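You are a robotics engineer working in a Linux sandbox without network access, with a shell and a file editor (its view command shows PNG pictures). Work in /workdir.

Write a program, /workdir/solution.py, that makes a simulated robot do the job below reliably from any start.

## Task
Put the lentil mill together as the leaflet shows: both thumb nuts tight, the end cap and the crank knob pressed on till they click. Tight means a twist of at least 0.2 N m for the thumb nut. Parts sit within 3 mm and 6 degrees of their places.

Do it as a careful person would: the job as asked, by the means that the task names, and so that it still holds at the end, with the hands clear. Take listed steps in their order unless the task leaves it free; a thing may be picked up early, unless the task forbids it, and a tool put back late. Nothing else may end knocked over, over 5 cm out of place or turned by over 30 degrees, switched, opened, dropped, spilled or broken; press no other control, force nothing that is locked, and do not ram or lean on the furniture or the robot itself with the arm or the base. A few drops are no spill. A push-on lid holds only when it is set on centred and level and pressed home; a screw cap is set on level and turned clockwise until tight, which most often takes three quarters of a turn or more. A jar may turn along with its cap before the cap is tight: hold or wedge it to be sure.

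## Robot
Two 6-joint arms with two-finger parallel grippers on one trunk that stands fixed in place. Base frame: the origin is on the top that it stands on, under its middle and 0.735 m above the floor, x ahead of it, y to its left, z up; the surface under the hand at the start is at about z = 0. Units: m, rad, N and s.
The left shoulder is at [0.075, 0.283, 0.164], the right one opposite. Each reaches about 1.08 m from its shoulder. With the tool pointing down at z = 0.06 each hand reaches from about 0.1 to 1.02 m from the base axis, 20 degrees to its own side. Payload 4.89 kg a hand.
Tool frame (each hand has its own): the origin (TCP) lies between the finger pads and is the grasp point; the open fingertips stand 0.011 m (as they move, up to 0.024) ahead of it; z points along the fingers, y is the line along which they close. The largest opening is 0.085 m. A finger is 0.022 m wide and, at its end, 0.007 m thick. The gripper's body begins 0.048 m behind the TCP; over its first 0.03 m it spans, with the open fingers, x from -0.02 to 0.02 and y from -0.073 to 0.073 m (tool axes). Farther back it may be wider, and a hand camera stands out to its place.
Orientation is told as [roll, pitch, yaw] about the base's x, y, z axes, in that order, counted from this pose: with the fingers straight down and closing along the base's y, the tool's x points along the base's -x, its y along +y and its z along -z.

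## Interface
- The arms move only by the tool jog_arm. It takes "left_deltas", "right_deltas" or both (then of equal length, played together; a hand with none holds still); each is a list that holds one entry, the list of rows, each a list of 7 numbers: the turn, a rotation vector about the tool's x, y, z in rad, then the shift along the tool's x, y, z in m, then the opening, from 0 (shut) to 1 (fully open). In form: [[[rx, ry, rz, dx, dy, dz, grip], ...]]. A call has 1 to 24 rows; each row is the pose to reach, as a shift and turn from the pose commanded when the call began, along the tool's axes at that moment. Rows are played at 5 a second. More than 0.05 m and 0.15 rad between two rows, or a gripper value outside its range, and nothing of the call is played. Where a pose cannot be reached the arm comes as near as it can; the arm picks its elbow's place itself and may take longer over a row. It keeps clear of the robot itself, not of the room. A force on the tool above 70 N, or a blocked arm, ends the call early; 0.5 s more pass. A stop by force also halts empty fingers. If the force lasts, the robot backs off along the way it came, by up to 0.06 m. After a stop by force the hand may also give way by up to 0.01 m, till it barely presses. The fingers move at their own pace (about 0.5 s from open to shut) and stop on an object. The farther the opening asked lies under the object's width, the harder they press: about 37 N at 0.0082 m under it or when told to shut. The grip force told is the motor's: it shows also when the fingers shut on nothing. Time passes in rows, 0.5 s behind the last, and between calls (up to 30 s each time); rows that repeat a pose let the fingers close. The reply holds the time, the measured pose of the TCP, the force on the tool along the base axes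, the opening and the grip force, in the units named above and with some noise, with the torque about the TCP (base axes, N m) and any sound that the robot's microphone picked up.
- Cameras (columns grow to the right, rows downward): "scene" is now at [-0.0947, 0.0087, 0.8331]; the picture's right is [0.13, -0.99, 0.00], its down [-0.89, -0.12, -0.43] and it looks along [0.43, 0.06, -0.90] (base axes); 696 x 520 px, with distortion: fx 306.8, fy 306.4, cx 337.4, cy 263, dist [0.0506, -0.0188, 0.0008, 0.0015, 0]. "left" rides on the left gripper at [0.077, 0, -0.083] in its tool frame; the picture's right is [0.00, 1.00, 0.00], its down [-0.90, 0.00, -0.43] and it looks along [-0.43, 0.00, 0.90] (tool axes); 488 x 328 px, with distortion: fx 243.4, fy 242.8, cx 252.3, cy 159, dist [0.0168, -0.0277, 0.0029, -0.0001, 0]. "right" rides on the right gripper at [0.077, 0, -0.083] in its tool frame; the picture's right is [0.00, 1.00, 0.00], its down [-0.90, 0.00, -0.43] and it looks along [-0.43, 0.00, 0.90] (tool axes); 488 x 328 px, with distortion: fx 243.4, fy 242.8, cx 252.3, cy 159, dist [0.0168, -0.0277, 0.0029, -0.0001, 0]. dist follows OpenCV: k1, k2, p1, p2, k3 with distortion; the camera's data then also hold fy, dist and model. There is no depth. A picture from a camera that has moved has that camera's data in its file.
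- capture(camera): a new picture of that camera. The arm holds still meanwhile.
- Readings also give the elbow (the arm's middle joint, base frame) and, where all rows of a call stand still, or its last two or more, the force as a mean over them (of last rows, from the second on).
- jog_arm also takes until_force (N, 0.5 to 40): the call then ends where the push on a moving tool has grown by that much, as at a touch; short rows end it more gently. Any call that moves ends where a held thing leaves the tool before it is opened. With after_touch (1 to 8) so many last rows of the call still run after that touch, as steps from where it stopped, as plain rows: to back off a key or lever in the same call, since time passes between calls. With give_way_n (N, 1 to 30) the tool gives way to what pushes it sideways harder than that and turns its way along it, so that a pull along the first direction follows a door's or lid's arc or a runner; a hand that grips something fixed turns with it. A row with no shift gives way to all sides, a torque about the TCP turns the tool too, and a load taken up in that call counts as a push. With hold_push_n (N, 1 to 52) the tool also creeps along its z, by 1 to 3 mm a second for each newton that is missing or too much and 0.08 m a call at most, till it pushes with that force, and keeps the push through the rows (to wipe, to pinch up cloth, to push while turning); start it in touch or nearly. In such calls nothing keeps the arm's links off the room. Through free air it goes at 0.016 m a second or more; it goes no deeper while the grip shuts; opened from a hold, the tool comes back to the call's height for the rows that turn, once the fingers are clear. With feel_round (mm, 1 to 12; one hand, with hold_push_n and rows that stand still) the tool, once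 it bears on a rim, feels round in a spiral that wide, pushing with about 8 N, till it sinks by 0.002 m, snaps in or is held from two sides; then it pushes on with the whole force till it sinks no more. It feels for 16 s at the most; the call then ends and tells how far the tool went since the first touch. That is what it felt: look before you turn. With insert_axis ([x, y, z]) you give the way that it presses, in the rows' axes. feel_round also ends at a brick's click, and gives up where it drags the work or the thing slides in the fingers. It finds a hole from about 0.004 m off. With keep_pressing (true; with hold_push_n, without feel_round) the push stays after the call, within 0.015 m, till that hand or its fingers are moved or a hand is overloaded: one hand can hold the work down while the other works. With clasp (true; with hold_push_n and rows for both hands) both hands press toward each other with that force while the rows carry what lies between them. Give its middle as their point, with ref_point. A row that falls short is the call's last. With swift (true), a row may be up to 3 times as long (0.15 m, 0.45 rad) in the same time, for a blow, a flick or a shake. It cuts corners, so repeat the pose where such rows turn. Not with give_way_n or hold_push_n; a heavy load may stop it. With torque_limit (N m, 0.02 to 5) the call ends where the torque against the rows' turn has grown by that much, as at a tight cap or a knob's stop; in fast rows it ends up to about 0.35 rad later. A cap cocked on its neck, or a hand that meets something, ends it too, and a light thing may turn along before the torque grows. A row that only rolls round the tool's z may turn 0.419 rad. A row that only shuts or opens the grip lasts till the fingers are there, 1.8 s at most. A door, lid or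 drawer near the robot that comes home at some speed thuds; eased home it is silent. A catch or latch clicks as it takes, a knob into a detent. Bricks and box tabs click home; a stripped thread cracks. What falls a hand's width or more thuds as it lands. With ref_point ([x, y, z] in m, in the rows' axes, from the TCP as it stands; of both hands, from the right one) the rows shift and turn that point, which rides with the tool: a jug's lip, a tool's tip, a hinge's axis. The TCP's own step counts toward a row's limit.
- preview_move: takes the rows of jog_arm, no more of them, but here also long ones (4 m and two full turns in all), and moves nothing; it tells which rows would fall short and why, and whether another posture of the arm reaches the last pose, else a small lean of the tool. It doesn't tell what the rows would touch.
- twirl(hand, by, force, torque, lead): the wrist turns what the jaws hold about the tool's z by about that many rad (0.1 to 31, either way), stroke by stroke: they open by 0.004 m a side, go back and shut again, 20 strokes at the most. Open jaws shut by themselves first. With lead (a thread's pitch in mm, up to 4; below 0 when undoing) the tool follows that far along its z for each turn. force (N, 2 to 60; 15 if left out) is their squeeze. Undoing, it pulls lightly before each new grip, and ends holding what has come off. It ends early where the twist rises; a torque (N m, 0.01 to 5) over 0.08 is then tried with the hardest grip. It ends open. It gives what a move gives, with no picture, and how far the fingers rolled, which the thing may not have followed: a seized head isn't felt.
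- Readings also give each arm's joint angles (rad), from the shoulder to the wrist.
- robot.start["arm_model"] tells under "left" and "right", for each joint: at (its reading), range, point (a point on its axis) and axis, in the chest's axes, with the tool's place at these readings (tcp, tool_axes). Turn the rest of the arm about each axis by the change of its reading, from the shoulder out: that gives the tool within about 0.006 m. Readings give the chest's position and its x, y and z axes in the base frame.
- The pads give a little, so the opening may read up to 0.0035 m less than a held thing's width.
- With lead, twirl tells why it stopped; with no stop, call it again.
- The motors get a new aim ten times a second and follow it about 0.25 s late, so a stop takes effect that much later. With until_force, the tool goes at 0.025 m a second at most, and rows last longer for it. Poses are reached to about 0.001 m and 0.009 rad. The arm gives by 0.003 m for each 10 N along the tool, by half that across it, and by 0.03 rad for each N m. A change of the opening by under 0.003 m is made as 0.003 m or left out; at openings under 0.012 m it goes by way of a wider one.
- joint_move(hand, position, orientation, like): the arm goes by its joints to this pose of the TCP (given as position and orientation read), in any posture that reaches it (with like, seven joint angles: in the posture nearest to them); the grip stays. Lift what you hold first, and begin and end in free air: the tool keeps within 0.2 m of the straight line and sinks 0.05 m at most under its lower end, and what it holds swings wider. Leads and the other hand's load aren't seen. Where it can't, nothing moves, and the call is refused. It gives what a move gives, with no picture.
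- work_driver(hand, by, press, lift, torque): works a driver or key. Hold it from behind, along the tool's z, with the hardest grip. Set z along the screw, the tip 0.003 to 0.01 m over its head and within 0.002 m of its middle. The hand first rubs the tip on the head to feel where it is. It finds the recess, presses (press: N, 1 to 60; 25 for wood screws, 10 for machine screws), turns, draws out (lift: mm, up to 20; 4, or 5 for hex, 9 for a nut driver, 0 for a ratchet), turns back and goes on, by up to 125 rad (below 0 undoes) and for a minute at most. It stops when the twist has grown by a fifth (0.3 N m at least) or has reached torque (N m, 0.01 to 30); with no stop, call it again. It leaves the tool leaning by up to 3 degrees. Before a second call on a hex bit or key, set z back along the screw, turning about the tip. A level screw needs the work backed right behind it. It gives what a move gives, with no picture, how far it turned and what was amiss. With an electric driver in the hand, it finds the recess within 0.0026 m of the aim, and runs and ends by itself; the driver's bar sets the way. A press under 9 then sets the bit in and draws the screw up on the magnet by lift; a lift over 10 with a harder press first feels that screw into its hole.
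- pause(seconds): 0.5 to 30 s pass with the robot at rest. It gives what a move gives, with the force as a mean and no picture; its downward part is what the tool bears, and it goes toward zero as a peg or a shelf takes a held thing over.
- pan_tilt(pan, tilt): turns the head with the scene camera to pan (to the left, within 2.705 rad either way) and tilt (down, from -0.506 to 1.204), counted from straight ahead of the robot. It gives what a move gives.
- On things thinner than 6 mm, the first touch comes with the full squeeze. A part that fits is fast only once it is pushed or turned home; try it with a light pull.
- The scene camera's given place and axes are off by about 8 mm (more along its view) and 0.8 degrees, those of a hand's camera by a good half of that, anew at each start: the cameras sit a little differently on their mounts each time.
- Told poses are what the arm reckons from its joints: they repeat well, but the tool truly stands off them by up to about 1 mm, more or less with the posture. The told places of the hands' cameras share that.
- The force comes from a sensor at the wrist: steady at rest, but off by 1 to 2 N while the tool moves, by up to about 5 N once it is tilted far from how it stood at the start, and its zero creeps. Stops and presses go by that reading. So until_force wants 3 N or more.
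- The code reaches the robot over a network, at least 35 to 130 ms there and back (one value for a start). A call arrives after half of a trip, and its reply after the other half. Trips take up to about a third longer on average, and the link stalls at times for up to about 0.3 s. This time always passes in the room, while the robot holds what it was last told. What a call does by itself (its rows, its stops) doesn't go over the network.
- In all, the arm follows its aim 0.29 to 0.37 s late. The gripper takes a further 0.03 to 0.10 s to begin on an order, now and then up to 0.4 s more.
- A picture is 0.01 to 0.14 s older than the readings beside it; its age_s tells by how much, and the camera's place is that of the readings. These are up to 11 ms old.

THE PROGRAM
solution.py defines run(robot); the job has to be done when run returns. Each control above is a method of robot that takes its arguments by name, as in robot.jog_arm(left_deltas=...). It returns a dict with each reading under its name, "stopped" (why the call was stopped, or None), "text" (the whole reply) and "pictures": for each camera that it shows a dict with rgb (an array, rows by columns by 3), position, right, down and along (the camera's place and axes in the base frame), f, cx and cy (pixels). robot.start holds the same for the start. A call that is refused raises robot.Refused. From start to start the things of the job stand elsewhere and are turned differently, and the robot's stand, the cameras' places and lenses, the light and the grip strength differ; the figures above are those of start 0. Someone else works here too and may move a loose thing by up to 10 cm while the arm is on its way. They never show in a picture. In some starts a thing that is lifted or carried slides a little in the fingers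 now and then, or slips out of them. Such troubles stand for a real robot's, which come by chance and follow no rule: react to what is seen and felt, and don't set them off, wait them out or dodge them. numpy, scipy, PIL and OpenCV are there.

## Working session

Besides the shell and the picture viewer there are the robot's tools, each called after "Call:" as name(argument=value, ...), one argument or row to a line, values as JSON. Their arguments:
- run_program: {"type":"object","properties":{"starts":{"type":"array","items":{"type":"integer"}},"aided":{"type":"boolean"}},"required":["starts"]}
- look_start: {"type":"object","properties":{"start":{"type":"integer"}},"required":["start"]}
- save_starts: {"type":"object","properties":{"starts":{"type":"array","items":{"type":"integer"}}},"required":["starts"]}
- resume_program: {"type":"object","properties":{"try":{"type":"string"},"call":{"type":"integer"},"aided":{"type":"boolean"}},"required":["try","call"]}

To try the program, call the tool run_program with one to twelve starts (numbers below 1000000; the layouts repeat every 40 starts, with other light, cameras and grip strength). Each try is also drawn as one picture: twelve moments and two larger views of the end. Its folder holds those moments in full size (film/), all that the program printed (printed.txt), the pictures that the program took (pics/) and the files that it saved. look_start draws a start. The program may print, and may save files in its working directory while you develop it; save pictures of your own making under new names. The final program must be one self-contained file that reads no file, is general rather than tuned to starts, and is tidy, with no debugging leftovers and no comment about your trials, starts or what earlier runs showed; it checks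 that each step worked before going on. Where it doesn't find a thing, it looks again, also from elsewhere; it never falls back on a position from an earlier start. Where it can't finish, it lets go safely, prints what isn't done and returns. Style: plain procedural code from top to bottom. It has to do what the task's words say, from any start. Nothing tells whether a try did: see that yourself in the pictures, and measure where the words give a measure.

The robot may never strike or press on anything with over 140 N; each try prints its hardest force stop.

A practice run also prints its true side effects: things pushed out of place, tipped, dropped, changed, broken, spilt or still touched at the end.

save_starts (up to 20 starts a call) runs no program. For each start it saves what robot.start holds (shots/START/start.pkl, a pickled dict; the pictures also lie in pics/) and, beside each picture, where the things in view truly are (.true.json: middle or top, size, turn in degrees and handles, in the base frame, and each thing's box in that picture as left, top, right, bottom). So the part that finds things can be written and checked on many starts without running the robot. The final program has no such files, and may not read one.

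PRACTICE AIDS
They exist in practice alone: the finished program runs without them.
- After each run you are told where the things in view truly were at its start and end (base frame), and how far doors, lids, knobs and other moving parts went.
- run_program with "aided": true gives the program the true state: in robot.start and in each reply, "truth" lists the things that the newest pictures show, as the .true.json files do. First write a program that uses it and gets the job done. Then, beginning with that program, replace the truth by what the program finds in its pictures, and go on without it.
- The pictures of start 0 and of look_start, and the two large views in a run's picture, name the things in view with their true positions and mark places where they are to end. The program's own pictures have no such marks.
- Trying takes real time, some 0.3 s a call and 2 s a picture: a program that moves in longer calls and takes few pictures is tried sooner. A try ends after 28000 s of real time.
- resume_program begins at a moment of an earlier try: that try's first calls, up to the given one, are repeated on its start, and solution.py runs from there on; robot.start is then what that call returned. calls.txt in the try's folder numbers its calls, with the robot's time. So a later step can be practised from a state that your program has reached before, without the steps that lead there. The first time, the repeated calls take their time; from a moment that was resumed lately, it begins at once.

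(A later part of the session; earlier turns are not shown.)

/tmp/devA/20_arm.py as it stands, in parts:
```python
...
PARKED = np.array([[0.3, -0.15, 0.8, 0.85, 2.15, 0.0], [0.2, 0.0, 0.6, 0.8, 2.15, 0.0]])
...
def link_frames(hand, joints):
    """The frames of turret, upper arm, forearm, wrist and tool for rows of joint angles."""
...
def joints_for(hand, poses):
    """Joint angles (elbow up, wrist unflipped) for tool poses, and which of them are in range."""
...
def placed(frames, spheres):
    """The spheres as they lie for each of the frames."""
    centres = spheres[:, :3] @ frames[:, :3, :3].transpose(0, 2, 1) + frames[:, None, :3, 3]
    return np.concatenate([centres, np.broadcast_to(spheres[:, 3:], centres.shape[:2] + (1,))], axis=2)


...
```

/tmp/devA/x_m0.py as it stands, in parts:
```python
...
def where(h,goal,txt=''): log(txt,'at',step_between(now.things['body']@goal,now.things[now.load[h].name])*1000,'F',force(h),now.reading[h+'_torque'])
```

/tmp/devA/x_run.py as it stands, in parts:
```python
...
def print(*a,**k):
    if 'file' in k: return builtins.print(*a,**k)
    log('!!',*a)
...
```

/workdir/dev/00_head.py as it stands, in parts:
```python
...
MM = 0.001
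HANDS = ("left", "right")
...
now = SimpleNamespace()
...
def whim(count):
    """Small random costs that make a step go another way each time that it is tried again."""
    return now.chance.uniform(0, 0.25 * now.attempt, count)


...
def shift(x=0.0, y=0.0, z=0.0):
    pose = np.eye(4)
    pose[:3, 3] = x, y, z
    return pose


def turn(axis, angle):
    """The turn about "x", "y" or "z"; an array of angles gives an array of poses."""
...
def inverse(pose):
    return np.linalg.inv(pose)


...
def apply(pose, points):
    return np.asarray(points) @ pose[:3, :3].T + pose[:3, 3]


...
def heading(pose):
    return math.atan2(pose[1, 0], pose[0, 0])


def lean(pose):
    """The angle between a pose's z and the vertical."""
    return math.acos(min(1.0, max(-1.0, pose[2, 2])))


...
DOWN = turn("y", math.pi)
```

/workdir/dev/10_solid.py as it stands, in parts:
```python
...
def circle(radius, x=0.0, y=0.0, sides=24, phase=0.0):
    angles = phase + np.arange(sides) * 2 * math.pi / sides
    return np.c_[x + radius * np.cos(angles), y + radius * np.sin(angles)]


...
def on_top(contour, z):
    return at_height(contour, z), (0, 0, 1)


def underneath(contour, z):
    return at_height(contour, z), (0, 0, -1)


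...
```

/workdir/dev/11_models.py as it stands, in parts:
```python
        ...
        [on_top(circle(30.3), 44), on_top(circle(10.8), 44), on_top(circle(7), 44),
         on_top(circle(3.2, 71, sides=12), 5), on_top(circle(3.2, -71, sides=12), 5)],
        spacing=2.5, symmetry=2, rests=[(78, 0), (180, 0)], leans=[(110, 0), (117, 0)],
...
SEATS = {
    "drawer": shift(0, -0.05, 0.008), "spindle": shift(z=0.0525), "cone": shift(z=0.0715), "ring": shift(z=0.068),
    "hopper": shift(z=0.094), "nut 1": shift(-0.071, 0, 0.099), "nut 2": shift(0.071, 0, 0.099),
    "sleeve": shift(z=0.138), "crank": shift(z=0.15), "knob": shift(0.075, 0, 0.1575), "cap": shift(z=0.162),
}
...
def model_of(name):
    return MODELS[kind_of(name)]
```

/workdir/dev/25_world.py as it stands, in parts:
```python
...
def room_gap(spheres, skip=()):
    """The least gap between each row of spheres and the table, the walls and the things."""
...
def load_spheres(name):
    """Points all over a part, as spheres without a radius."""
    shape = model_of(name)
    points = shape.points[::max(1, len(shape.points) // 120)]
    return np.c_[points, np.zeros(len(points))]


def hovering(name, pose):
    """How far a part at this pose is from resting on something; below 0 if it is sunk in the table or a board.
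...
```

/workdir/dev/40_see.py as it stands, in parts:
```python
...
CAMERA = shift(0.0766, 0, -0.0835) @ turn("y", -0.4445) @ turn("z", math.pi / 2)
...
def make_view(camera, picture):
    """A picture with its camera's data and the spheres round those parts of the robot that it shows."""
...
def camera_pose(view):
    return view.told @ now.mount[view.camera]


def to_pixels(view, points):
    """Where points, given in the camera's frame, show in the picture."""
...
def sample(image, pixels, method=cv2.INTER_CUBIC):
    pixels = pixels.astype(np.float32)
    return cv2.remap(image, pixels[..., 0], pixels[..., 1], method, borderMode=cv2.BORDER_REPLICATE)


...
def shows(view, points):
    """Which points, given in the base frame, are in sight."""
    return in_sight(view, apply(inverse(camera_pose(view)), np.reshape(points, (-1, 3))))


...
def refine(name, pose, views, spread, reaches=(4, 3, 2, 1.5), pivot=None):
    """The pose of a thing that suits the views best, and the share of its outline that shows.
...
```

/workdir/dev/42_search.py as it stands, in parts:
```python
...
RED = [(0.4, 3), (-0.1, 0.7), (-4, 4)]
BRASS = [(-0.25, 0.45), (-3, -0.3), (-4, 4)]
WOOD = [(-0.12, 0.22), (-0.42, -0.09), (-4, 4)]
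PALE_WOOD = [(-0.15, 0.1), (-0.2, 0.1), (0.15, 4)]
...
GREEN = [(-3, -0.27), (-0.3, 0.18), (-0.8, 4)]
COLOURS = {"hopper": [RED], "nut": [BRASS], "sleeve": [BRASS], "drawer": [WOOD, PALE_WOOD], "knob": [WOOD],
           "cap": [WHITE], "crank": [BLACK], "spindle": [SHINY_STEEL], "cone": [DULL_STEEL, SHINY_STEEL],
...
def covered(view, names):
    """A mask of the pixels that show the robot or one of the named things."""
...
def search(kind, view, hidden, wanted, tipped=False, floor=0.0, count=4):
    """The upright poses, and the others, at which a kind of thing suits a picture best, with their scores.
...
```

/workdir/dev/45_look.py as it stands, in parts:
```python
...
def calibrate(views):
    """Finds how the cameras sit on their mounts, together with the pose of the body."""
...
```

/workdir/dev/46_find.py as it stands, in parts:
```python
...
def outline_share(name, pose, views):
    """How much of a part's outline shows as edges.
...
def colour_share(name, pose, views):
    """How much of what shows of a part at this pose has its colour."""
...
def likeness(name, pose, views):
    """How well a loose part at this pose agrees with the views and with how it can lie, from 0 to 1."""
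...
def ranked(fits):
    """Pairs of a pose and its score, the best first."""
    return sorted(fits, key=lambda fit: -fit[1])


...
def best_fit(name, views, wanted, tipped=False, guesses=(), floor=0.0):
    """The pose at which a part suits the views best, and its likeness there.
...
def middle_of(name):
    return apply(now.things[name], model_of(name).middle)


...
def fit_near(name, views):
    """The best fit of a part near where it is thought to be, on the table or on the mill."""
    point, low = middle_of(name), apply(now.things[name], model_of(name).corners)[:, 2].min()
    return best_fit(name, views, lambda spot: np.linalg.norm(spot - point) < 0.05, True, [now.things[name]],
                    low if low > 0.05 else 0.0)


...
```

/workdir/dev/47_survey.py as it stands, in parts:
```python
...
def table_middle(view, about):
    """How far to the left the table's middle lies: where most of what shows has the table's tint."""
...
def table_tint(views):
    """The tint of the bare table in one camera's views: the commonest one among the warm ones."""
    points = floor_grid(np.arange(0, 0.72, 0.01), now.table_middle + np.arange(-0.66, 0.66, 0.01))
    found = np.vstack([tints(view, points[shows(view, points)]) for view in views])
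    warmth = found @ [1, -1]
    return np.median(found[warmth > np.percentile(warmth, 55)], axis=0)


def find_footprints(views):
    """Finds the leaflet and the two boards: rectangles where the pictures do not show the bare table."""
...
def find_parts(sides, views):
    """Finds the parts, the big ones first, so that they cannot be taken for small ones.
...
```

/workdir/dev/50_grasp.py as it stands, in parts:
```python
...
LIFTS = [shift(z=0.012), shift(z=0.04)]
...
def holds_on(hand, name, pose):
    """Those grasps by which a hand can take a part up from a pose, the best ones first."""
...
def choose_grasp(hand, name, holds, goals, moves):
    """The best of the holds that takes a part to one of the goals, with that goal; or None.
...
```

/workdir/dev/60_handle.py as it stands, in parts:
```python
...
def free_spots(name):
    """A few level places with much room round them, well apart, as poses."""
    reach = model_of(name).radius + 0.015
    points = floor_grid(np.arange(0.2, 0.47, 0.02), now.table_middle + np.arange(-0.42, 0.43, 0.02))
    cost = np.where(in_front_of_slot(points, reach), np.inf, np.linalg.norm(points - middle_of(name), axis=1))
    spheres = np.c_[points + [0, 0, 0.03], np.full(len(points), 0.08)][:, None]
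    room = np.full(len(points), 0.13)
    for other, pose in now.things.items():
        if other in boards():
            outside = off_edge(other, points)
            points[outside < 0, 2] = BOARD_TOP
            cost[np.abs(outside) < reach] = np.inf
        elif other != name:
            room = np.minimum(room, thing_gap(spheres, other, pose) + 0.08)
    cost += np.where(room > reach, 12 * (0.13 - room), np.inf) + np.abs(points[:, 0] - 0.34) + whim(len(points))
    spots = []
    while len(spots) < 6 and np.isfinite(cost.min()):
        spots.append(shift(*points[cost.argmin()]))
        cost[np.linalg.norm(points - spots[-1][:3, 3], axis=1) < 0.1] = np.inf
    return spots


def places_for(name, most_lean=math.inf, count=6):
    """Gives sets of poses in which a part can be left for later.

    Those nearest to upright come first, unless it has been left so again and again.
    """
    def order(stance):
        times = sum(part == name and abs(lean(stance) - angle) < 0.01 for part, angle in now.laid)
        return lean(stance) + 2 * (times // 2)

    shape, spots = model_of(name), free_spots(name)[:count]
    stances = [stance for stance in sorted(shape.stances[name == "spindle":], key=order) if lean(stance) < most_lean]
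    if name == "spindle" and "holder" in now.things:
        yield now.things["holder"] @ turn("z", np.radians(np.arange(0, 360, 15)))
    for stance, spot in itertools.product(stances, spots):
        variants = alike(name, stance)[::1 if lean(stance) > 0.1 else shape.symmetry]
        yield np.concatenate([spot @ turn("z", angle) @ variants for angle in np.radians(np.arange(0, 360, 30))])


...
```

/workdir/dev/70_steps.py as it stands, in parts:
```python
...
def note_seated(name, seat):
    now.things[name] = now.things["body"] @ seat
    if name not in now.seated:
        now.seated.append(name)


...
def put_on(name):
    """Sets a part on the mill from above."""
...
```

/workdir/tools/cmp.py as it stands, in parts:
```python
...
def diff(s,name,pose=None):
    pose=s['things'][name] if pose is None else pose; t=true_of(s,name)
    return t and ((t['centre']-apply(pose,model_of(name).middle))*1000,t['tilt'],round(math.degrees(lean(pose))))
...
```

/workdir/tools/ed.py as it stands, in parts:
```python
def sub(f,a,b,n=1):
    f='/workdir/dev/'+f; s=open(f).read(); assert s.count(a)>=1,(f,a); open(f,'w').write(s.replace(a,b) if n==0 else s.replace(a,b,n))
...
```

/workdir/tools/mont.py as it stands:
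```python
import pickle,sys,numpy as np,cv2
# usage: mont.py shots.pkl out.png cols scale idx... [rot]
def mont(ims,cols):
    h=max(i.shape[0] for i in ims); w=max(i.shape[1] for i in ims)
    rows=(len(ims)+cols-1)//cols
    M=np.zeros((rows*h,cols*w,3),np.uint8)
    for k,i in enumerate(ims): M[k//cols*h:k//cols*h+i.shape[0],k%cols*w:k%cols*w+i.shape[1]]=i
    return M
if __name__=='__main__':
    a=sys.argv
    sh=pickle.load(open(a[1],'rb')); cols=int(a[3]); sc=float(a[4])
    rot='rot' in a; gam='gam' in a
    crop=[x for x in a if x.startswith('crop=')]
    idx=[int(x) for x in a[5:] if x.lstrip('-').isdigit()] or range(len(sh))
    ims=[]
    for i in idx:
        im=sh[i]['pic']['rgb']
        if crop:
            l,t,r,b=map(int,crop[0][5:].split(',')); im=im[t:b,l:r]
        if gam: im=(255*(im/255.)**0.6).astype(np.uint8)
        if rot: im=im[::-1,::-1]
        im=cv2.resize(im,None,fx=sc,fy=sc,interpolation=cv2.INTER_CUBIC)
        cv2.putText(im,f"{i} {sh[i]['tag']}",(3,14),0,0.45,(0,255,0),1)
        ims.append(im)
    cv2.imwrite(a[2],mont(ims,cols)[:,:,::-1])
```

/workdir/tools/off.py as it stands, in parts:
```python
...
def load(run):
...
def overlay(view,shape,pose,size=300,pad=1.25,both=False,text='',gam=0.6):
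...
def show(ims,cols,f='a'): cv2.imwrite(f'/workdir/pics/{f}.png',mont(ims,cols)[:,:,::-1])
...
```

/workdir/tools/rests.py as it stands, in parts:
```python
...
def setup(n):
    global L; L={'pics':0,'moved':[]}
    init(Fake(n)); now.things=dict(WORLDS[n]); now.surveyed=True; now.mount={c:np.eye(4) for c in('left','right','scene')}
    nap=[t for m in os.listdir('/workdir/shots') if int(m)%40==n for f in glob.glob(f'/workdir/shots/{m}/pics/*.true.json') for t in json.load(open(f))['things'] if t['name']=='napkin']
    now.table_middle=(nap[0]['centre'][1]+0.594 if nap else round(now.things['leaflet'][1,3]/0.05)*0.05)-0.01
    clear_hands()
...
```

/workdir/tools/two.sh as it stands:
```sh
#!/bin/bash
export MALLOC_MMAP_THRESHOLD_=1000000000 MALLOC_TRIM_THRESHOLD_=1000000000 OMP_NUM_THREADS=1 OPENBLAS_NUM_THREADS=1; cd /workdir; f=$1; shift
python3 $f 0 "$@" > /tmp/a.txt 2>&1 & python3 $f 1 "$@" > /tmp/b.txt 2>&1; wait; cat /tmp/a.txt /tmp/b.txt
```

View /workdir/pics/a.png

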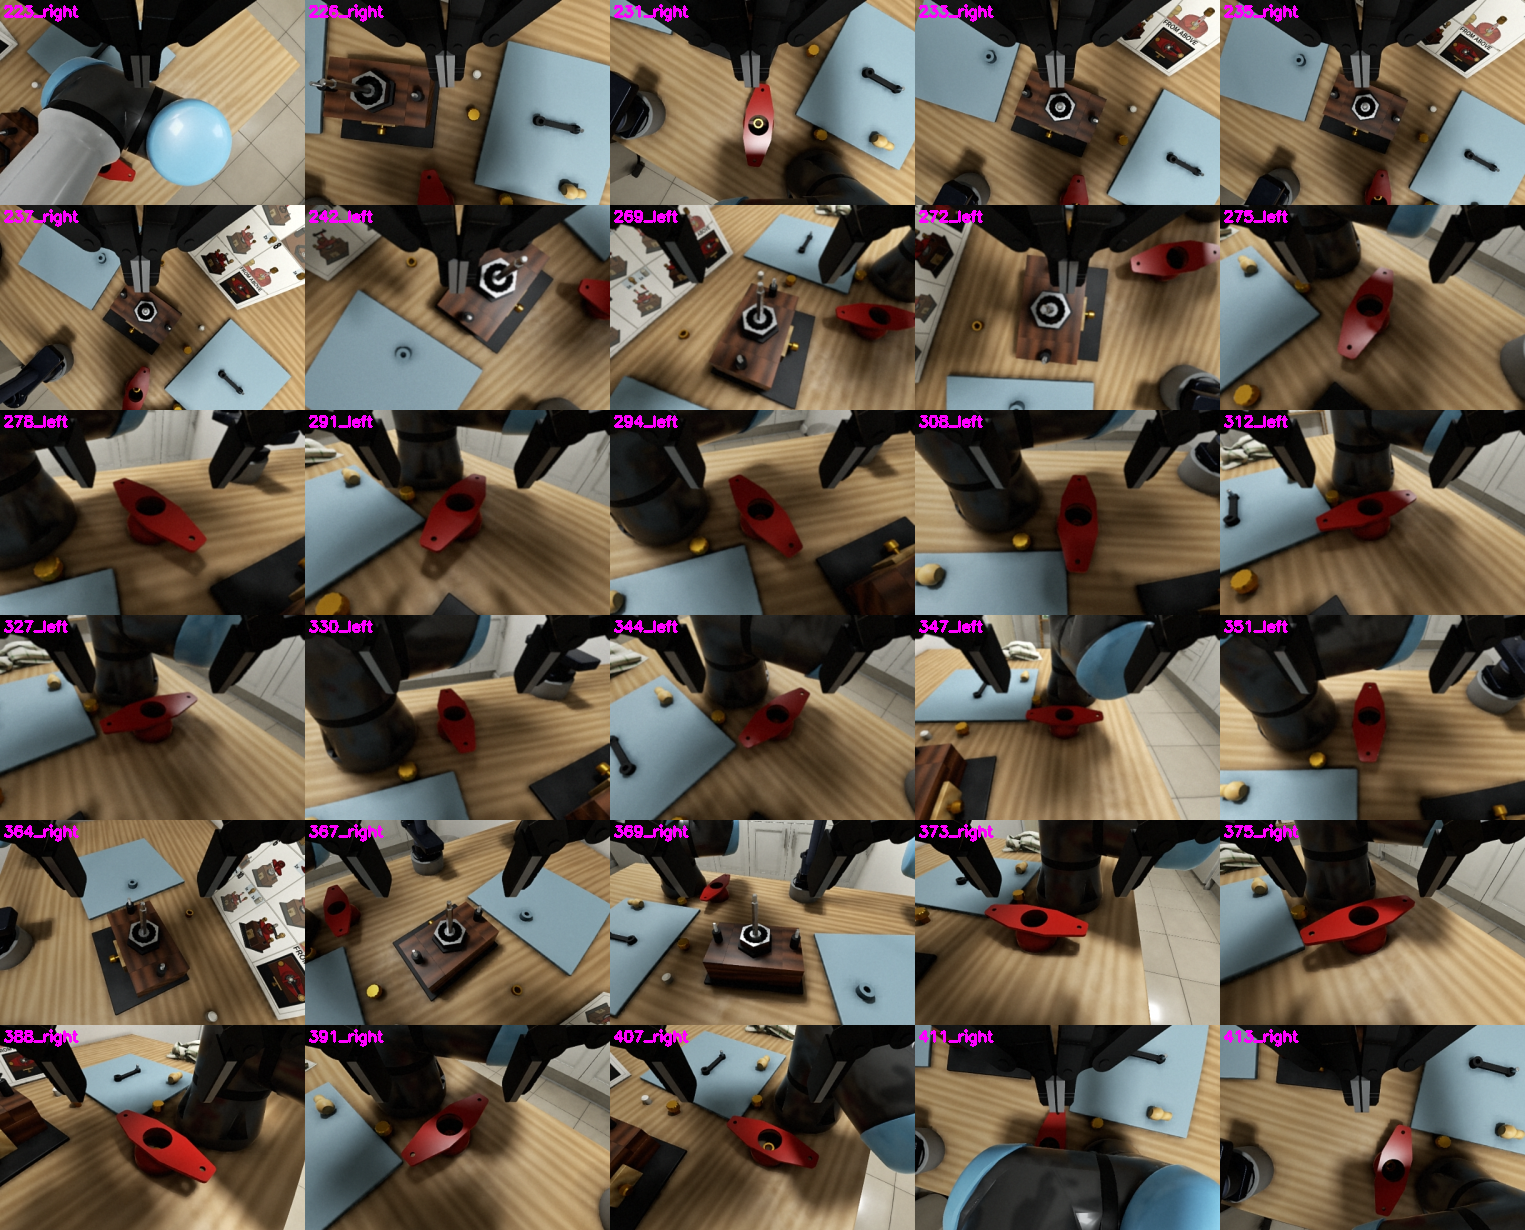

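```bash
cd /workdir && cat /tmp/m.txt | cut -c1-200; cat tools/fake.py; cat tools/rests.py; cat > tools/unaided.py <<'E'
# rebuild views/state from an unaided run's pics
exec(open('/workdir/tools/off.py').read())
import json,re
def pics_of(run): return sorted((f[:-4].split('/')[-1] for f in glob.glob(f'/workdir/runs/{run}/pics/*.png')),key=lambda n:int(n.split('_')[0]))
def set_arm(h,T,w):
    j=joints_for(h,T[None])[0][0]; now.reading.update({h+'_position':T[:3,3],h+'_orientation':Rotation.from_matrix((T@inverse(DOWN))[:3,:3]).as_euler('xyz'),h+'_joint angles':np.insert(j,2,0),h+'_gripper_width':w})
def view_of(run,n,w=0.085):
    j=json.load(open(f'/workdir/runs/{run}/pics/{n}.json')); j['rgb']=cv2.imread(f'/workdir/runs/{run}/pics/{n}.png')[:,:,::-1].copy(); cam=n.split('_')[1]
    for h in HANDS: set_arm(h,link_frames(h,PARKED)[-1][0],0.0)
    if cam!='scene':
        T=np.eye(4); T[:3]=np.array([j[k] for k in('right','down','along','position')]).T; set_arm(cam,T@inverse(CAMERA),w)
    v=make_view(cam,j); v.tag=n; return v
def resurvey(run,parts=True):
    global log
    vars(now).update(reading={},things={},mount={c:np.eye(4) for c in('left','right','scene')},load=dict.fromkeys(HANDS),seated=[],missed=[],dropped=set(),trail={},laid=[],tint=dict.fromkeys((*HANDS,'scene'),(0,0)),table_middle=0.,surveyed=False,blind=[],attempt=0,bumps=0,chance=np.random.default_rng(0),opening=dict.fromkeys(HANDS,.085))
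    log=lambda *a:None
    P=pics_of(run)[3:]; sc=view_of(run,P[1]); fits=[]
    for pose,_ in search("body",sc,covered(sc,[]),lambda p:0.1<p[0]<0.55,count=10)[0]: fits.append(refine("body",shift(z=-pose[2,3])@pose,[sc],[1e-4,1e-4,0.1,0.015,0.015,0.002],(8,6,4,3,2)))
    now.things['body']=ranked(fits)[0][0]; now.table_middle=table_middle(sc,now.things['body'][1,3])
    V=[view_of(run,n,0.0 if k%8<5 else .085) for k,n in enumerate(P[2:18])]; A=[sc]+V
    calibrate([v for v in A if shows(v,middle_of('body'))[0]]); now.table_middle=table_middle(sc,now.things['body'][1,3])
    for c in('left','right','scene'): now.tint[c]=table_tint([v for v in A if v.camera==c])
    find_footprints(A)
    if parts: find_parts({'right':V[:5],'left':V[8:13]},V)
    now.surveyed=True
E
cat > /tmp/h.py <<'E'
exec(open('/workdir/tools/unaided.py').read())
R='036_start210'; resurvey(R); pickle.dump(vars(now),open('/tmp/now210.pkl','wb')); print(now.table_middle,{k:v[:3,3] for k,v in now.things.items()})
import resource; print(resource.getrusage(0).ru_maxrss//1024)
E
time python3 /tmp/h.py
```

```text
# kinematic stand-in for the robot: checks planning offline (no pictures but the start ones)
exec(open('/workdir/tools/off.py').read())
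class Fake:
    class Refused(Exception): pass
    def __init__(s,n):
        s.start=pickle.load(open(f'/workdir/shots/{n}/start.pkl','rb')); s.r=dict(s.start); now.reading=s.r; s.pose={h:tool_pose(h) for h in HANDS}; s.t=0
    def reply(s):
        r={'stopped':None,'text':'','clock':s.t,'heard':'snap'}
        for h in HANDS:
            P=s.pose[h]; r[h+'_position']=P[:3,3]; r[h+'_orientation']=Rotation.from_matrix((P@DOWN)[:3,:3]).as_euler('xyz')
            r[h+'_joint angles']=np.insert(joints_for(h,P[None])[0][0],2,0)
        return r
    def jog_arm(s,**k):
        for h in HANDS:
            if h+'_deltas' in k: rows=k[h+'_deltas'][0]; s.pose[h]=s.pose[h]@nudge(np.array(rows[-1][:6])); s.t+=0.2*len(rows)+0.6
        return s.reply()
    def twirl(s,**k): s.t+=25; return {**s.reply(),'stopped':'the twist at the wrist rose to the torque asked for'}
    def preview_move(s,**k): return {'text':'every row is in reach'}
    def pan_tilt(s,**k): return s.reply()
    def capture(s,camera): return {'pictures':s.start['pictures']}
class Spy:
    def __new__(c,r): return r
# every part from every rest: can fetch get it?
import sys; B_=sys.argv[1:]; sys.argv=sys.argv[:1]
exec(open('/workdir/tools/plan.py').read())
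def setup(n):
    global L; L={'pics':0,'moved':[]}
    init(Fake(n)); now.things=dict(WORLDS[n]); now.surveyed=True; now.mount={c:np.eye(4) for c in('left','right','scene')}
    nap=[t for m in os.listdir('/workdir/shots') if int(m)%40==n for f in glob.glob(f'/workdir/shots/{m}/pics/*.true.json') for t in json.load(open(f))['things'] if t['name']=='napkin']
    now.table_middle=(nap[0]['centre'][1]+0.594 if nap else round(now.things['leaflet'][1,3]/0.05)*0.05)-0.01
    clear_hands()
GOOD=[n for n in range(40) if all(k in WORLDS[n] for k in [*SEATS,'board 1','board 2'])]
def log(*a):
    if a[0]=='aside': L['moved'].append(a[1]); print('[%s %s %d>%d]'%(a[1][:3],a[2][0],math.degrees(a[4]),math.degrees(a[5])),end=' ')
    if a[0]=='shoved': print('S',end=' ')
def case(name,k,seed):
    rng=np.random.default_rng([seed,k,len(name)]); n=rng.choice(GOOD); setup(n); order=[s for s in SEATS if s!='knob' and s!='cap']+['knob','cap']
    for o in order[:order.index(name)]: note_seated(o,seat_of(o))
    home=middle_of(name); now.things.pop(name)
    while True:
        p=home+(middle_of('body')-home)*rng.uniform(0,0.7)+rng.normal(0,0.06,3); P=shift(*p[:2])@turn('z',rng.uniform(0,6.28))@model_of(name).rests[k]
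        o=np.min([off_edge(b,apply(P,model_of(name).corners)) for b in boards()],axis=0)
        if o.max()<0: P=shift(z=BOARD_TOP)@P
        elif o.min()<0: continue
        if 0.12<p[0]<0.55 and np.hypot(p[0]-.06,abs(p[1])-.42)>0.13 and room_gap(placed((shift(z=0.003)@P)[None],load_spheres(name)))[0]>0.002: break
    now.things[name]=P; now.dropped.add(name); t0=time.time()
    print(name,'rest',k,'w',n,p[:2].round(2),end=' ')
    step=(start_drawer,) if name=='drawer' else (press_on,name) if name in('knob','cap') else (put_on,name)
    try: step[0](*step[1:]); print('ok %.0fs'%(time.time()-t0),flush=True)
    except Failed as e: print('FAIL',e,'%.0fs'%(time.time()-t0),flush=True)
if B_:
    names=[a.replace('_',' ') for a in B_[2:]] or [s for s in SEATS if s!='nut 2']
    C=[(name,k,seed) for name in names for k in range(1,len(model_of(name).rests)) for seed in eval(B_[1])]
    for c in C[int(B_[0])::2]: case(*c)
-0.11000000000002119 {'body': array([ 0.3 , -0.09, -0.  ]), 'leaflet': array([ 0.52, -0.08,  0.  ]), 'board 1': array([ 0.3,  0.2, -0. ]), 'board 2': array([ 0.32, -0.43, -0.  ]), 'hopper': array([ 0.39, -0.52,  0.01]), 'drawer': array([0.34, 0.35, 0.01]), 'crank': array([ 0.33, -0.39,  0.01]), 'spindle': array([0.32, 0.12, 0.01]), 'holder': array([0.32, 0.12, 0.01]), 'ring': array([0.18, 0.13, 0.01]), 'cone': array([0.44, 0.21, 0.01]), 'knob': array([ 0.2 , -0.51,  0.02]), 'nut 1': array([ 0.16, -0.36, -0.  ]), 'nut 2': array([ 0.31, -0.26, -0.  ]), 'cap': array([ 0.39, -0.25, -0.  ]), 'sleeve': array([ 0.44, -0.02,  0.  ])}
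269
real	1m40.325s
user	1m37.669s
sys	0m3.718s
```

```bash
cd /workdir && cat > /tmp/h2.py <<'E'
exec(open('/workdir/tools/unaided.py').read())
log=lambda *a:None
R='036_start210'; vars(now).update(pickle.load(open('/tmp/now210.pkl','rb')))
for n in('drawer','spindle','cone','ring'): note_seated(n,SEATS[n])
ims=[]
for n in ['231_right','272_left','413_right']:
    now.things.pop('hopper',None); v=view_of(R,n,0.0); t0=time.time(); p,s=best_fit('hopper',[v],on_table,tipped=True)
    print(n,'%.2f'%s,p[:3,3],math.degrees(lean(p)),'%.2f %.2f'%(outline_share('hopper',p,[v]),colour_share('hopper',p,[v])),hovering('hopper',p),'%.0fs'%(time.time()-t0)); ims.append(overlay(v,model_of('hopper'),p,380,text=n))
    if n=='272_left': P=p
for a,b in [('275_left','278_left'),('291_left','294_left'),('308_left','312_left'),('373_right','375_right'),('388_right','391_right')]:
    now.things['hopper']=P; V=[view_of(R,a),view_of(R,b)]; P,s=fit_near('hopper',V); print(a,'%.2f'%s,P[:3,3],math.degrees(lean(P)),math.degrees(heading(P)),[round(likeness('hopper',P,[v]),2) for v in V],'%.2f %.2f'%(outline_share('hopper',P,V),colour_share('hopper',P,V)))
    ims.append(overlay(V[0],model_of('hopper'),P,380,text=a))
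show(ims,4)
E
time python3 /tmp/h2.py; python3 - <<'E'
import sys
sys.path.insert(0,'/workdir/tools')
E
ls runs/036_start210/pics/*.png | xargs -n1 basename | sort -n | sed -n '65,130p' | sed 's/.png//; s/_right/r/; s/_left/l/' | tr '\n' ' '
```

```text
231_right 0.34 [ 0.11 -0.24  0.04] 178.50737639365454 0.90 0.33 -0.001206138495106937 4s
272_left 0.39 [ 0.11 -0.24  0.04] 179.12074927488982 0.55 0.75 -0.0024063306434339155 2s
413_right 0.26 [ 0.08 -0.28  0.03] 23.66463828286979 0.27 0.68 0.00020018668874524637 3s
275_left 0.40 [ 0.11 -0.24  0.04] 179.6829275614738 23.42953802140228 [0.37, 0.4] 0.57 0.79
291_left 0.43 [ 0.13 -0.26  0.04] 178.78720050355386 -160.591139333645 [0.43, 0.44] 0.62 0.84
308_left 0.42 [ 0.13 -0.28  0.04] 179.81975445404552 176.04059343280963 [0.51, 0.35] 0.61 0.78
373_right 0.52 [ 0.08 -0.28  0.04] 179.5153563649322 178.37563294073783 [0.5, 0.54] 0.75 0.89
388_right 0.45 [ 0.08 -0.28  0.04] 179.83876769743367 179.7378917584864 [0.43, 0.39] 0.64 0.74
253l 256l 259l 264l 269l 272l 275l 278l 291l 294l 308l 312l 327l 330l 344l 347l 351l 364r 367r 369r 373r 375r 388r 391r 407r 411r 413r 416r 419r 421r 423r 425r 430l 433r 436r 440l 443r 445r 447r 450l 454r 458l 461l 463l 466l 470l 473l 478r 480r 482r 486r 489r 491r 494l 497r 499r 502l 505r 508l 512r 515l 517l 520r 523l 527r 530r 
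real	0m54.185s
user	0m55.461s
sys	0m0.256s
```

View /workdir/pics/a.png

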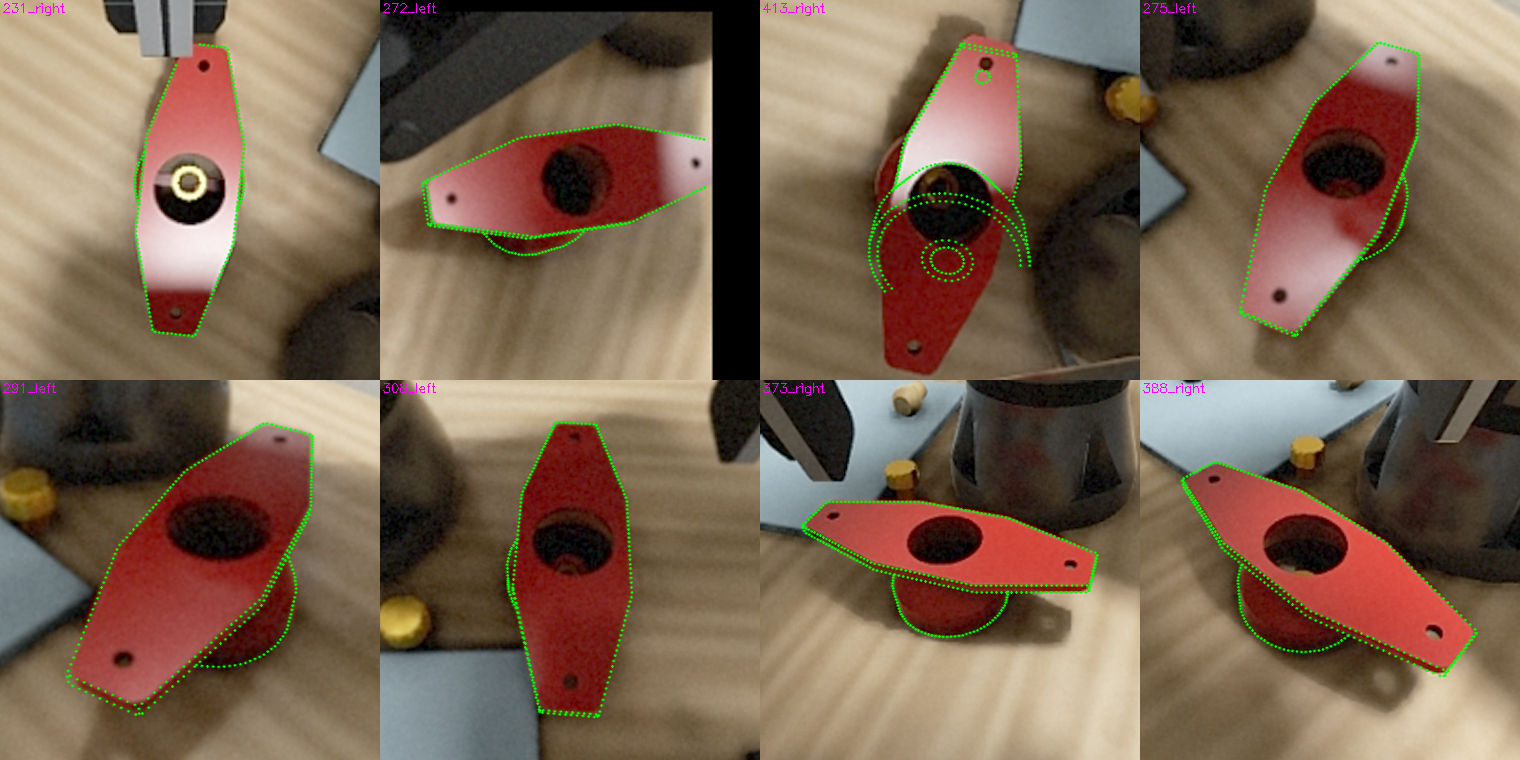

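```bash
cd /workdir && python3 - <<'E'
exec(open('tools/ed.py').read())
sub('11_models.py','''         on_top(circle(3.2, 71, sides=12), 5), on_top(circle(3.2, -71, sides=12), 5)],''','''         underneath(circle(19), 0),
         *[face(circle(3.2, x, sides=12), z) for x in (-71, 71) for face, z in ((on_top, 5), (underneath, 0))]],''')
sub('42_search.py','''BRASS = [''','''PINK = [(0.02, 0.6), (0.17, 0.6), (-0.3, 4)]
BRASS = [''')
sub('42_search.py','''COLOURS = {"hopper": [RED], "nut": [BRASS], "sleeve": [BRASS], "drawer": [WOOD, PALE_WOOD], "knob": [WOOD],''','''COLOURS = {"hopper": [RED, PINK], "nut": [BRASS], "sleeve": [BRASS], "drawer": [WOOD, PALE_WOOD], "knob": [WOOD],''')
E
(python3 /tmp/h2.py > /tmp/h2.txt 2>&1 &); cat > /tmp/p.py <<'E'
import sys; sys.argv=sys.argv[:1]
exec(open('/workdir/tools/rests.py').read())
N=pickle.load(open('/tmp/now210.pkl','rb'))
for x,y,h in((0.11,-0.24,23.4),(0.08,-0.28,179)):
    setup(10); now.things=dict(N['things']); now.table_middle=N['table_middle']
    for n in('drawer','spindle','cone','ring'): note_seated(n,SEATS[n])
    now.things['hopper']=P=shift(x,y,0.044)@turn('z',math.radians(h))@turn('x',math.pi); t0=time.time()
    print([len(holds_on(h,'hopper',P)[0]) for h in HANDS],end=' ')
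    try: put_on('hopper'); print('ok',time.time()-t0)
    except Failed as e: print('FAIL',e,middle_of('hopper'),time.time()-t0)
E
timeout 200 python3 /tmp/p.py; cat /tmp/h2.txt
```

```text
[31, 32] S S S S S FAIL there is no way to take hold of the hopper [ 0.15 -0.12  0.02] 41.61464023590088
[0, 0] S [nut l 1>0] S S S FAIL there is no way to take hold of the hopper [ 0.08 -0.29  0.02] 27.43419098854065
```

View /workdir/pics/a.png

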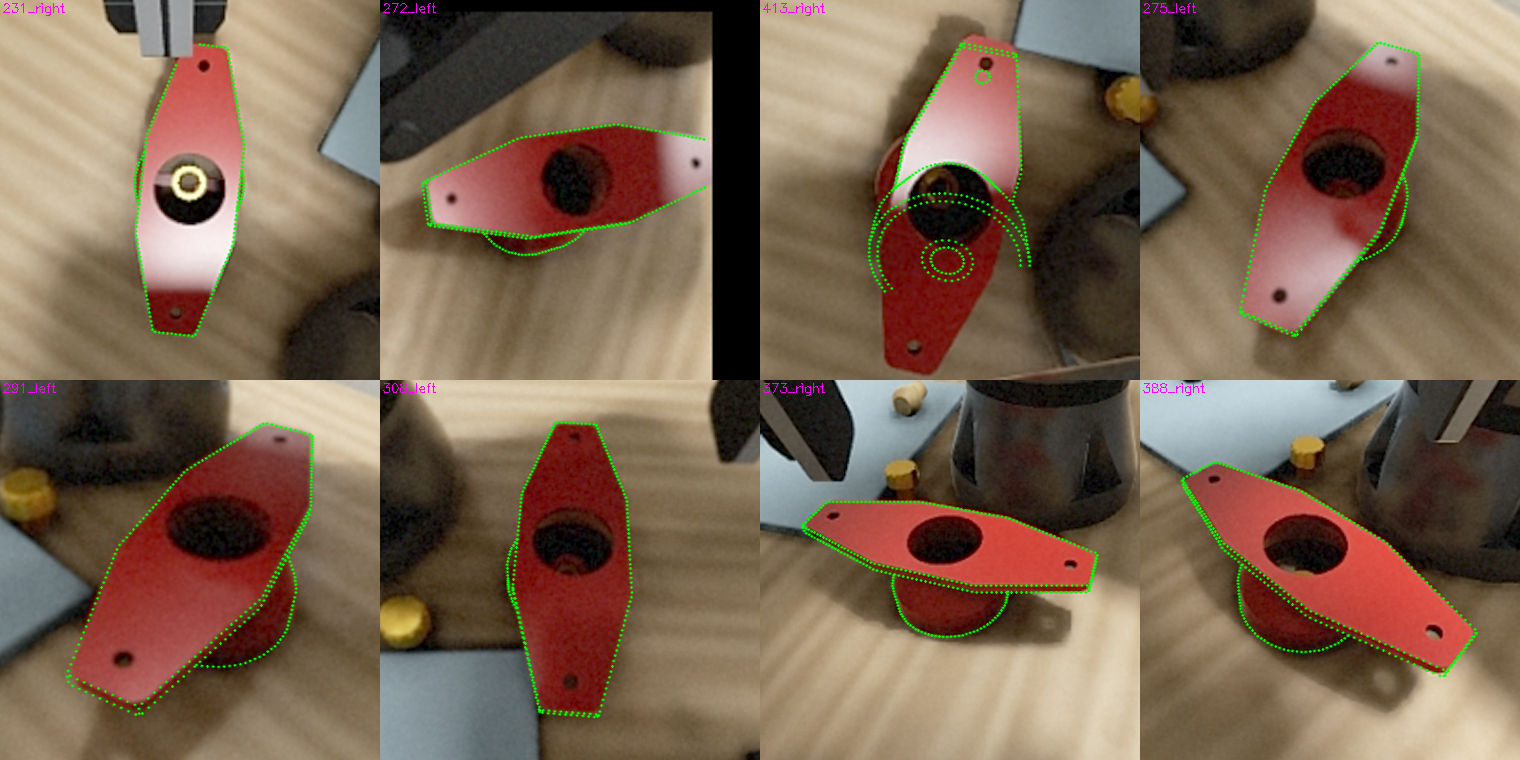

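```bash
cd /workdir && cat > /tmp/p.py <<'E'
import sys; sys.argv=sys.argv[:1]
exec(open('/workdir/tools/rests.py').read())
N=pickle.load(open('/tmp/now210.pkl','rb'))
for x,y,h in((0.11,-0.24,23.4),):
    setup(10); now.things=dict(N['things']); now.table_middle=N['table_middle']
    for n in('drawer','spindle','cone','ring'): note_seated(n,SEATS[n])
    now.things['hopper']=P=shift(x,y,0.044)@turn('z',math.radians(h))@turn('x',math.pi); t0=time.time()
    print([s[:3,3] for s in free_spots('hopper')], [math.degrees(lean(s)) for s in model_of('hopper').stances])
    for hand in HANDS:
        H=holds_on(hand,'hopper',P); print(hand,sorted(set(np.degrees(np.arccos(-(P@H[0])[:,2,2])).round())),set(H[1]))
        for goals in places_for('hopper'):
            g=choose_grasp(hand,'hopper',H,goals,LIFTS); print('%d:%s'%(math.degrees(lean(goals[0])),'y' if g else 'n'),end=' ')
        print()
E
timeout 200 python3 /tmp/p.py; cat /tmp/h2.txt; sed -n 1,200p dev/12_rest.py
```

```text
[] [0.0, 78.0, 180.0, 110.0, 117.0]
left [30.0, 45.0] {0.056}

right [45.0] {0.056, 0.068}

231_right 0.22 [ 0.1  -0.24  0.  ] 2.281022932597831 0.33 0.44 -0.00016258573132514977 4s
272_left 0.36 [ 0.11 -0.24  0.04] 178.10198363593688 0.51 0.81 -0.002113357817200151 3s
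413_right 0.26 [ 0.14 -0.26  0.03] 81.70180085148759 0.37 0.71 7.278818449889604e-05 6s
275_left 0.35 [ 0.11 -0.24  0.04] 179.88637397542558 23.541672732381357 [0.35, 0.35] 0.50 0.86
291_left 0.39 [ 0.13 -0.26  0.04] 178.79978160338226 19.419141403507382 [0.41, 0.37] 0.56 0.88
308_left 0.39 [ 0.13 -0.28  0.04] 179.67669800304967 -3.9522705197603463 [0.42, 0.36] 0.56 0.81
373_right 0.46 [ 0.08 -0.28  0.04] 179.45867678058332 178.42506228719049 [0.45, 0.46] 0.65 0.89
388_right 0.39 [ 0.08 -0.28  0.05] 179.72194456025107 179.76561384096547 [0.39, 0.4] 0.56 0.84
def alike(name, pose):
    """All poses in which a part is as it is at this one."""
    shape = model_of(name)
    poses = pose @ turn("z", np.arange(shape.symmetry) * 2 * math.pi / shape.symmetry)
    if shape.reversible:
        poses = np.concatenate([poses, poses @ shift(z=2 * shape.middle[2]) @ turn("x", math.pi)])
    return poses
```

```bash
cd /workdir && cat > /tmp/h3.py <<'E'
exec(open('/workdir/tools/unaided.py').read())
log=lambda *a:None
R='036_start210'; vars(now).update(pickle.load(open('/tmp/now210.pkl','rb')))
ims=[]
for (a,b),(x,y,h) in [(('275_left','278_left'),(0.11,-0.24,23.4)),(('373_right','375_right'),(0.08,-0.28,178.4))]:
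    now.things['hopper']=P=shift(x,y,0.044)@turn('z',math.radians(h))@turn('x',math.pi); V=[view_of(R,a),view_of(R,b)]
    P,s=refine('hopper',P,V,[.1,.1,.1,.01,.01,.003],(20,10,8,6,4,3,2,1.5)); print(s,P[:3,3])
    for v in V:
        t=np.arange(72)*math.pi/36; C=inverse(camera_pose(v))@P; out=[]
        rs=np.arange(14,25,0.25); I=[]
        for r in rs: I.append(sample(v.colour[...,0],to_pixels(v,apply(C,np.c_[r*MM*np.cos(t),r*MM*np.sin(t),0*t]))[None])[0])
        G=np.diff(I,axis=0); print(v.tag,np.median((rs[:-1]+0.125)[G.argmax(axis=0)]))
        ims.append(overlay(v,model_of('hopper'),P,380))
show(ims,4)
E
python3 /tmp/h3.py
```

```text
0.5532428072391721 [ 0.11 -0.24  0.04]
275_left 20.625
278_left 20.625
0.6758161065233992 [ 0.08 -0.28  0.04]
373_right 20.875
375_right 20.625
```

```bash
cd /workdir && python3 - <<'E'
exec(open('tools/ed.py').read())
sub('11_models.py','underneath(circle(19), 0)','underneath(circle(20.7), 0)')
sub('60_handle.py','''    """A few level places with much room round them, well apart, as poses."""
    reach = model_of(name).radius + 0.015
''','''    """A few level places with much room round them, well apart, as poses.

    Those at which a long part does not fit whichever way it is turned come last.
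    """
    reach = model_of(name).radius + 0.015
    least = min(reach, 0.055)
''')
sub('60_handle.py','''            cost[np.abs(outside) < reach] = np.inf
''','''            cost += np.where(np.abs(outside) < least, np.inf, np.abs(outside) < reach)
''')
sub('60_handle.py','''    cost += np.where(room > reach, 12 * (0.13 - room), np.inf) + np.abs(points[:, 0] - 0.34) + whim(len(points))
''','''    cost += np.where(room > least, 12 * (0.13 - room) + (room < reach), np.inf)
    cost += np.abs(points[:, 0] - 0.34) + whim(len(points))
''')
sub('60_handle.py','''        yield np.concatenate([spot @ turn("z", angle) @ variants for angle in np.radians(np.arange(0, 360, 30))])
''','''        poses = np.concatenate([spot @ turn("z", angle) @ variants for angle in np.radians(np.arange(0, 360, 30))])
        yield poses[room_gap(placed(shift(z=0.005) @ poses, load_spheres(name)), [name]) > 0.003]
''')
E
(python3 /tmp/h2.py > /tmp/h2.txt 2>&1 &); cat > /tmp/p.py <<'E'
import sys; sys.argv=sys.argv[:1]
exec(open('/workdir/tools/rests.py').read())
N=pickle.load(open('/tmp/now210.pkl','rb'))
for x,y,h in((0.11,-0.24,23.4),):
    setup(10); now.things=dict(N['things']); now.table_middle=N['table_middle']
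    for n in('drawer','spindle','cone','ring'): note_seated(n,SEATS[n])
    now.things['hopper']=P=shift(x,y,0.044)@turn('z',math.radians(h))@turn('x',math.pi); t0=time.time()
    print([s[:3,3] for s in free_spots('hopper')],[len(g) for g in places_for('hopper')])
    try: put_on('hopper'); print('ok',time.time()-t0)
    except Failed as e: print('FAIL',e,middle_of('hopper'),time.time()-t0)
E
timeout 200 python3 /tmp/p.py; sleep 20; cat /tmp/h2.txt; grep -n "stances" dev/10_solid.py
```

```text
[array([0.34, 0.27, 0.01]), array([0.22, 0.23, 0.01]), array([ 0.44, -0.11,  0.  ]), array([ 0.24, -0.39,  0.01]), array([0.4 , 0.19, 0.01]), array([0.22, 0.13, 0.01])] [12, 12, 4, 6, 12, 12, 24, 24, 20, 22, 24, 24, 24, 24, 20, 24, 24, 24, 24, 24, 20, 24, 24, 24, 24, 24, 20, 24, 24, 24]
[hop r 180>117] ok 16.984333038330078
83:    stances = [turn("x", x) @ turn("y", y) @ shift(*-middle) for x, y in np.radians([(0, 0), *rests, *leans])]
84:    stances = np.array([shift(z=-apply(stance, corners)[:, 2].min()) @ stance for stance in stances])
92:        rests=stances[:1 + len(rests)], stances=stances, grips=grips)
```

```bash
cd /workdir && sleep 15; cat /tmp/h2.txt; timeout 330 tools/two.sh tools/rests.py "[0]" hopper drawer crank spindle cone 2>&1 | grep -v -i "gimbal\|stopped = " | cut -c1-160
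```

```text
231_right 0.29 [ 0.12 -0.22  0.  ] 7.2967952615802805 0.29 0.77 6.474945792799653e-05 6s
272_left 0.49 [ 0.11 -0.24  0.04] 178.8950895162073 0.71 0.81 -0.002371921783878933 3s
413_right 0.21 [ 0.14 -0.26  0.03] 80.79754942576496 0.30 0.76 -0.001106885500760324 4s
275_left 0.47 [ 0.11 -0.24  0.04] 179.78135683950595 -156.60204438871483 [0.48, 0.47] 0.68 0.86
291_left 0.49 [ 0.13 -0.26  0.04] 179.0441735861628 -160.56215187846792 [0.48, 0.49] 0.69 0.83
308_left 0.51 [ 0.12 -0.28  0.04] 179.83491157466952 -3.9078804503867297 [0.55, 0.46] 0.72 0.81
373_right 0.56 [ 0.08 -0.28  0.04] 179.49591239406675 178.48377697183886 [0.52, 0.6] 0.80 0.89
388_right 0.48 [ 0.08 -0.28  0.04] 179.91264418968194 179.57272498770226 [0.48, 0.49] 0.69 0.84
hopper rest 1 w 17 [ 0.4  -0.37] ok 9s
drawer rest 1 w 17 [0.34 0.29] [dra l 90>0] ok 14s
drawer rest 3 w 3 [0.39 0.32] [dra l 91>90] ok 8s
crank rest 1 w 32 [ 0.37 -0.36] [cra r 90>0] ok 16s
crank rest 3 w 15 [ 0.15 -0.19] [kno r 79>79] S [cra l 174>59] ok 37s
spindle rest 2 w 39 [0.33 0.13] Traceback (most recent call last):
  File "/workdir/tools/rests.py", line 32, in <module>
    for c in C[int(B_[0])::2]: case(*c)
                               ~~~~^^^^
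  File "/workdir/tools/rests.py", line 27, in case
    try: step[0](*step[1:]); print('ok %.0fs'%(time.time()-t0),flush=True)
         ~~~~~~~^^^^^^^^^^^
  File "/workdir/dev/70_steps.py", line 279, in put_on
    views = hover(hand, moves[-1] @ goal)
  File "/workdir/dev/70_steps.py", line 111, in hover
    return watch(hand)
  File "/workdir/dev/70_steps.py", line 98, in watch
    if outline_share("spindle", other_way, views) > outline_share("spindle", pose, views):
       ~~~~~~~~~~~~~^^^^^^^^^^^^^^^^^^^^^^^^^^^^^
  File "/workdir/dev/46_find.py", line 26, in outline_share
    if len(shown := outline(view, name, local)) >= 8:
                    ~~~~~~~^^^^^^^^^^^^^^^^^^^
  File "/workdir/dev/40_see.py", line 137, in outline
    shown = shown[in_sight(view, apply(pose, shape.points[shown]))]
                  ~~~~~~~~^^^^^^^^^^^^^^^^^^^^^^^^^^^^^^^^^^^^^^^^
  File "/workdir/dev/40_see.py", line 93, in in_sight
    pixels = to_pixels(view, points)
  File "/workdir/dev/40_see.py", line 48, in to_pixels
    k1, k2, p1, p2 = view.lens[:4]
                     ^^^^^^^^^
AttributeError: 'types.SimpleNamespace' object has no attribute 'lens'
hopper rest 2 w 22 [ 0.43 -0.06] [hop r 180>117] ok 25s
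drawer rest 2 w 22 [0.33 0.24] [sle r 0>0] [dra r 91>90] ok 71s
drawer rest 4 w 24 [0.54 0.52] [dra l 175>90] ok 7s
crank rest 2 w 21 [0.27 0.05] [cra r 90>0] ok 16s
spindle rest 1 w 28 [0.35 0.03] Traceback (most recent call last):
  File "/workdir/tools/rests.py", line 32, in <module>
    for c in C[int(B_[0])::2]: case(*c)
                               ~~~~^^^^
  File "/workdir/tools/rests.py", line 27, in case
    try: step[0](*step[1:]); print('ok %.0fs'%(time.time()-t0),flush=True)
         ~~~~~~~^^^^^^^^^^^
  File "/workdir/dev/70_steps.py", line 279, in put_on
    views = hover(hand, moves[-1] @ goal)
  File "/workdir/dev/70_steps.py", line 111, in hover
    return watch(hand)
  File "/workdir/dev/70_steps.py", line 98, in watch
    if outline_share("spindle", other_way, views) > outline_share("spindle", pose, views):
       ~~~~~~~~~~~~~^^^^^^^^^^^^^^^^^^^^^^^^^^^^^
  File "/workdir/dev/46_find.py", line 26, in outline_share
    if len(shown := outline(view, name, local)) >= 8:
                    ~~~~~~~^^^^^^^^^^^^^^^^^^^
  File "/workdir/dev/40_see.py", line 137, in outline
    shown = shown[in_sight(view, apply(pose, shape.points[shown]))]
                  ~~~~~~~~^^^^^^^^^^^^^^^^^^^^^^^^^^^^^^^^^^^^^^^^
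  File "/workdir/dev/40_see.py", line 93, in in_sight
    pixels = to_pixels(view, points)
  File "/workdir/dev/40_see.py", line 48, in to_pixels
    k1, k2, p1, p2 = view.lens[:4]
                     ^^^^^^^^^
AttributeError: 'types.SimpleNamespace' object has no attribute 'lens'
```

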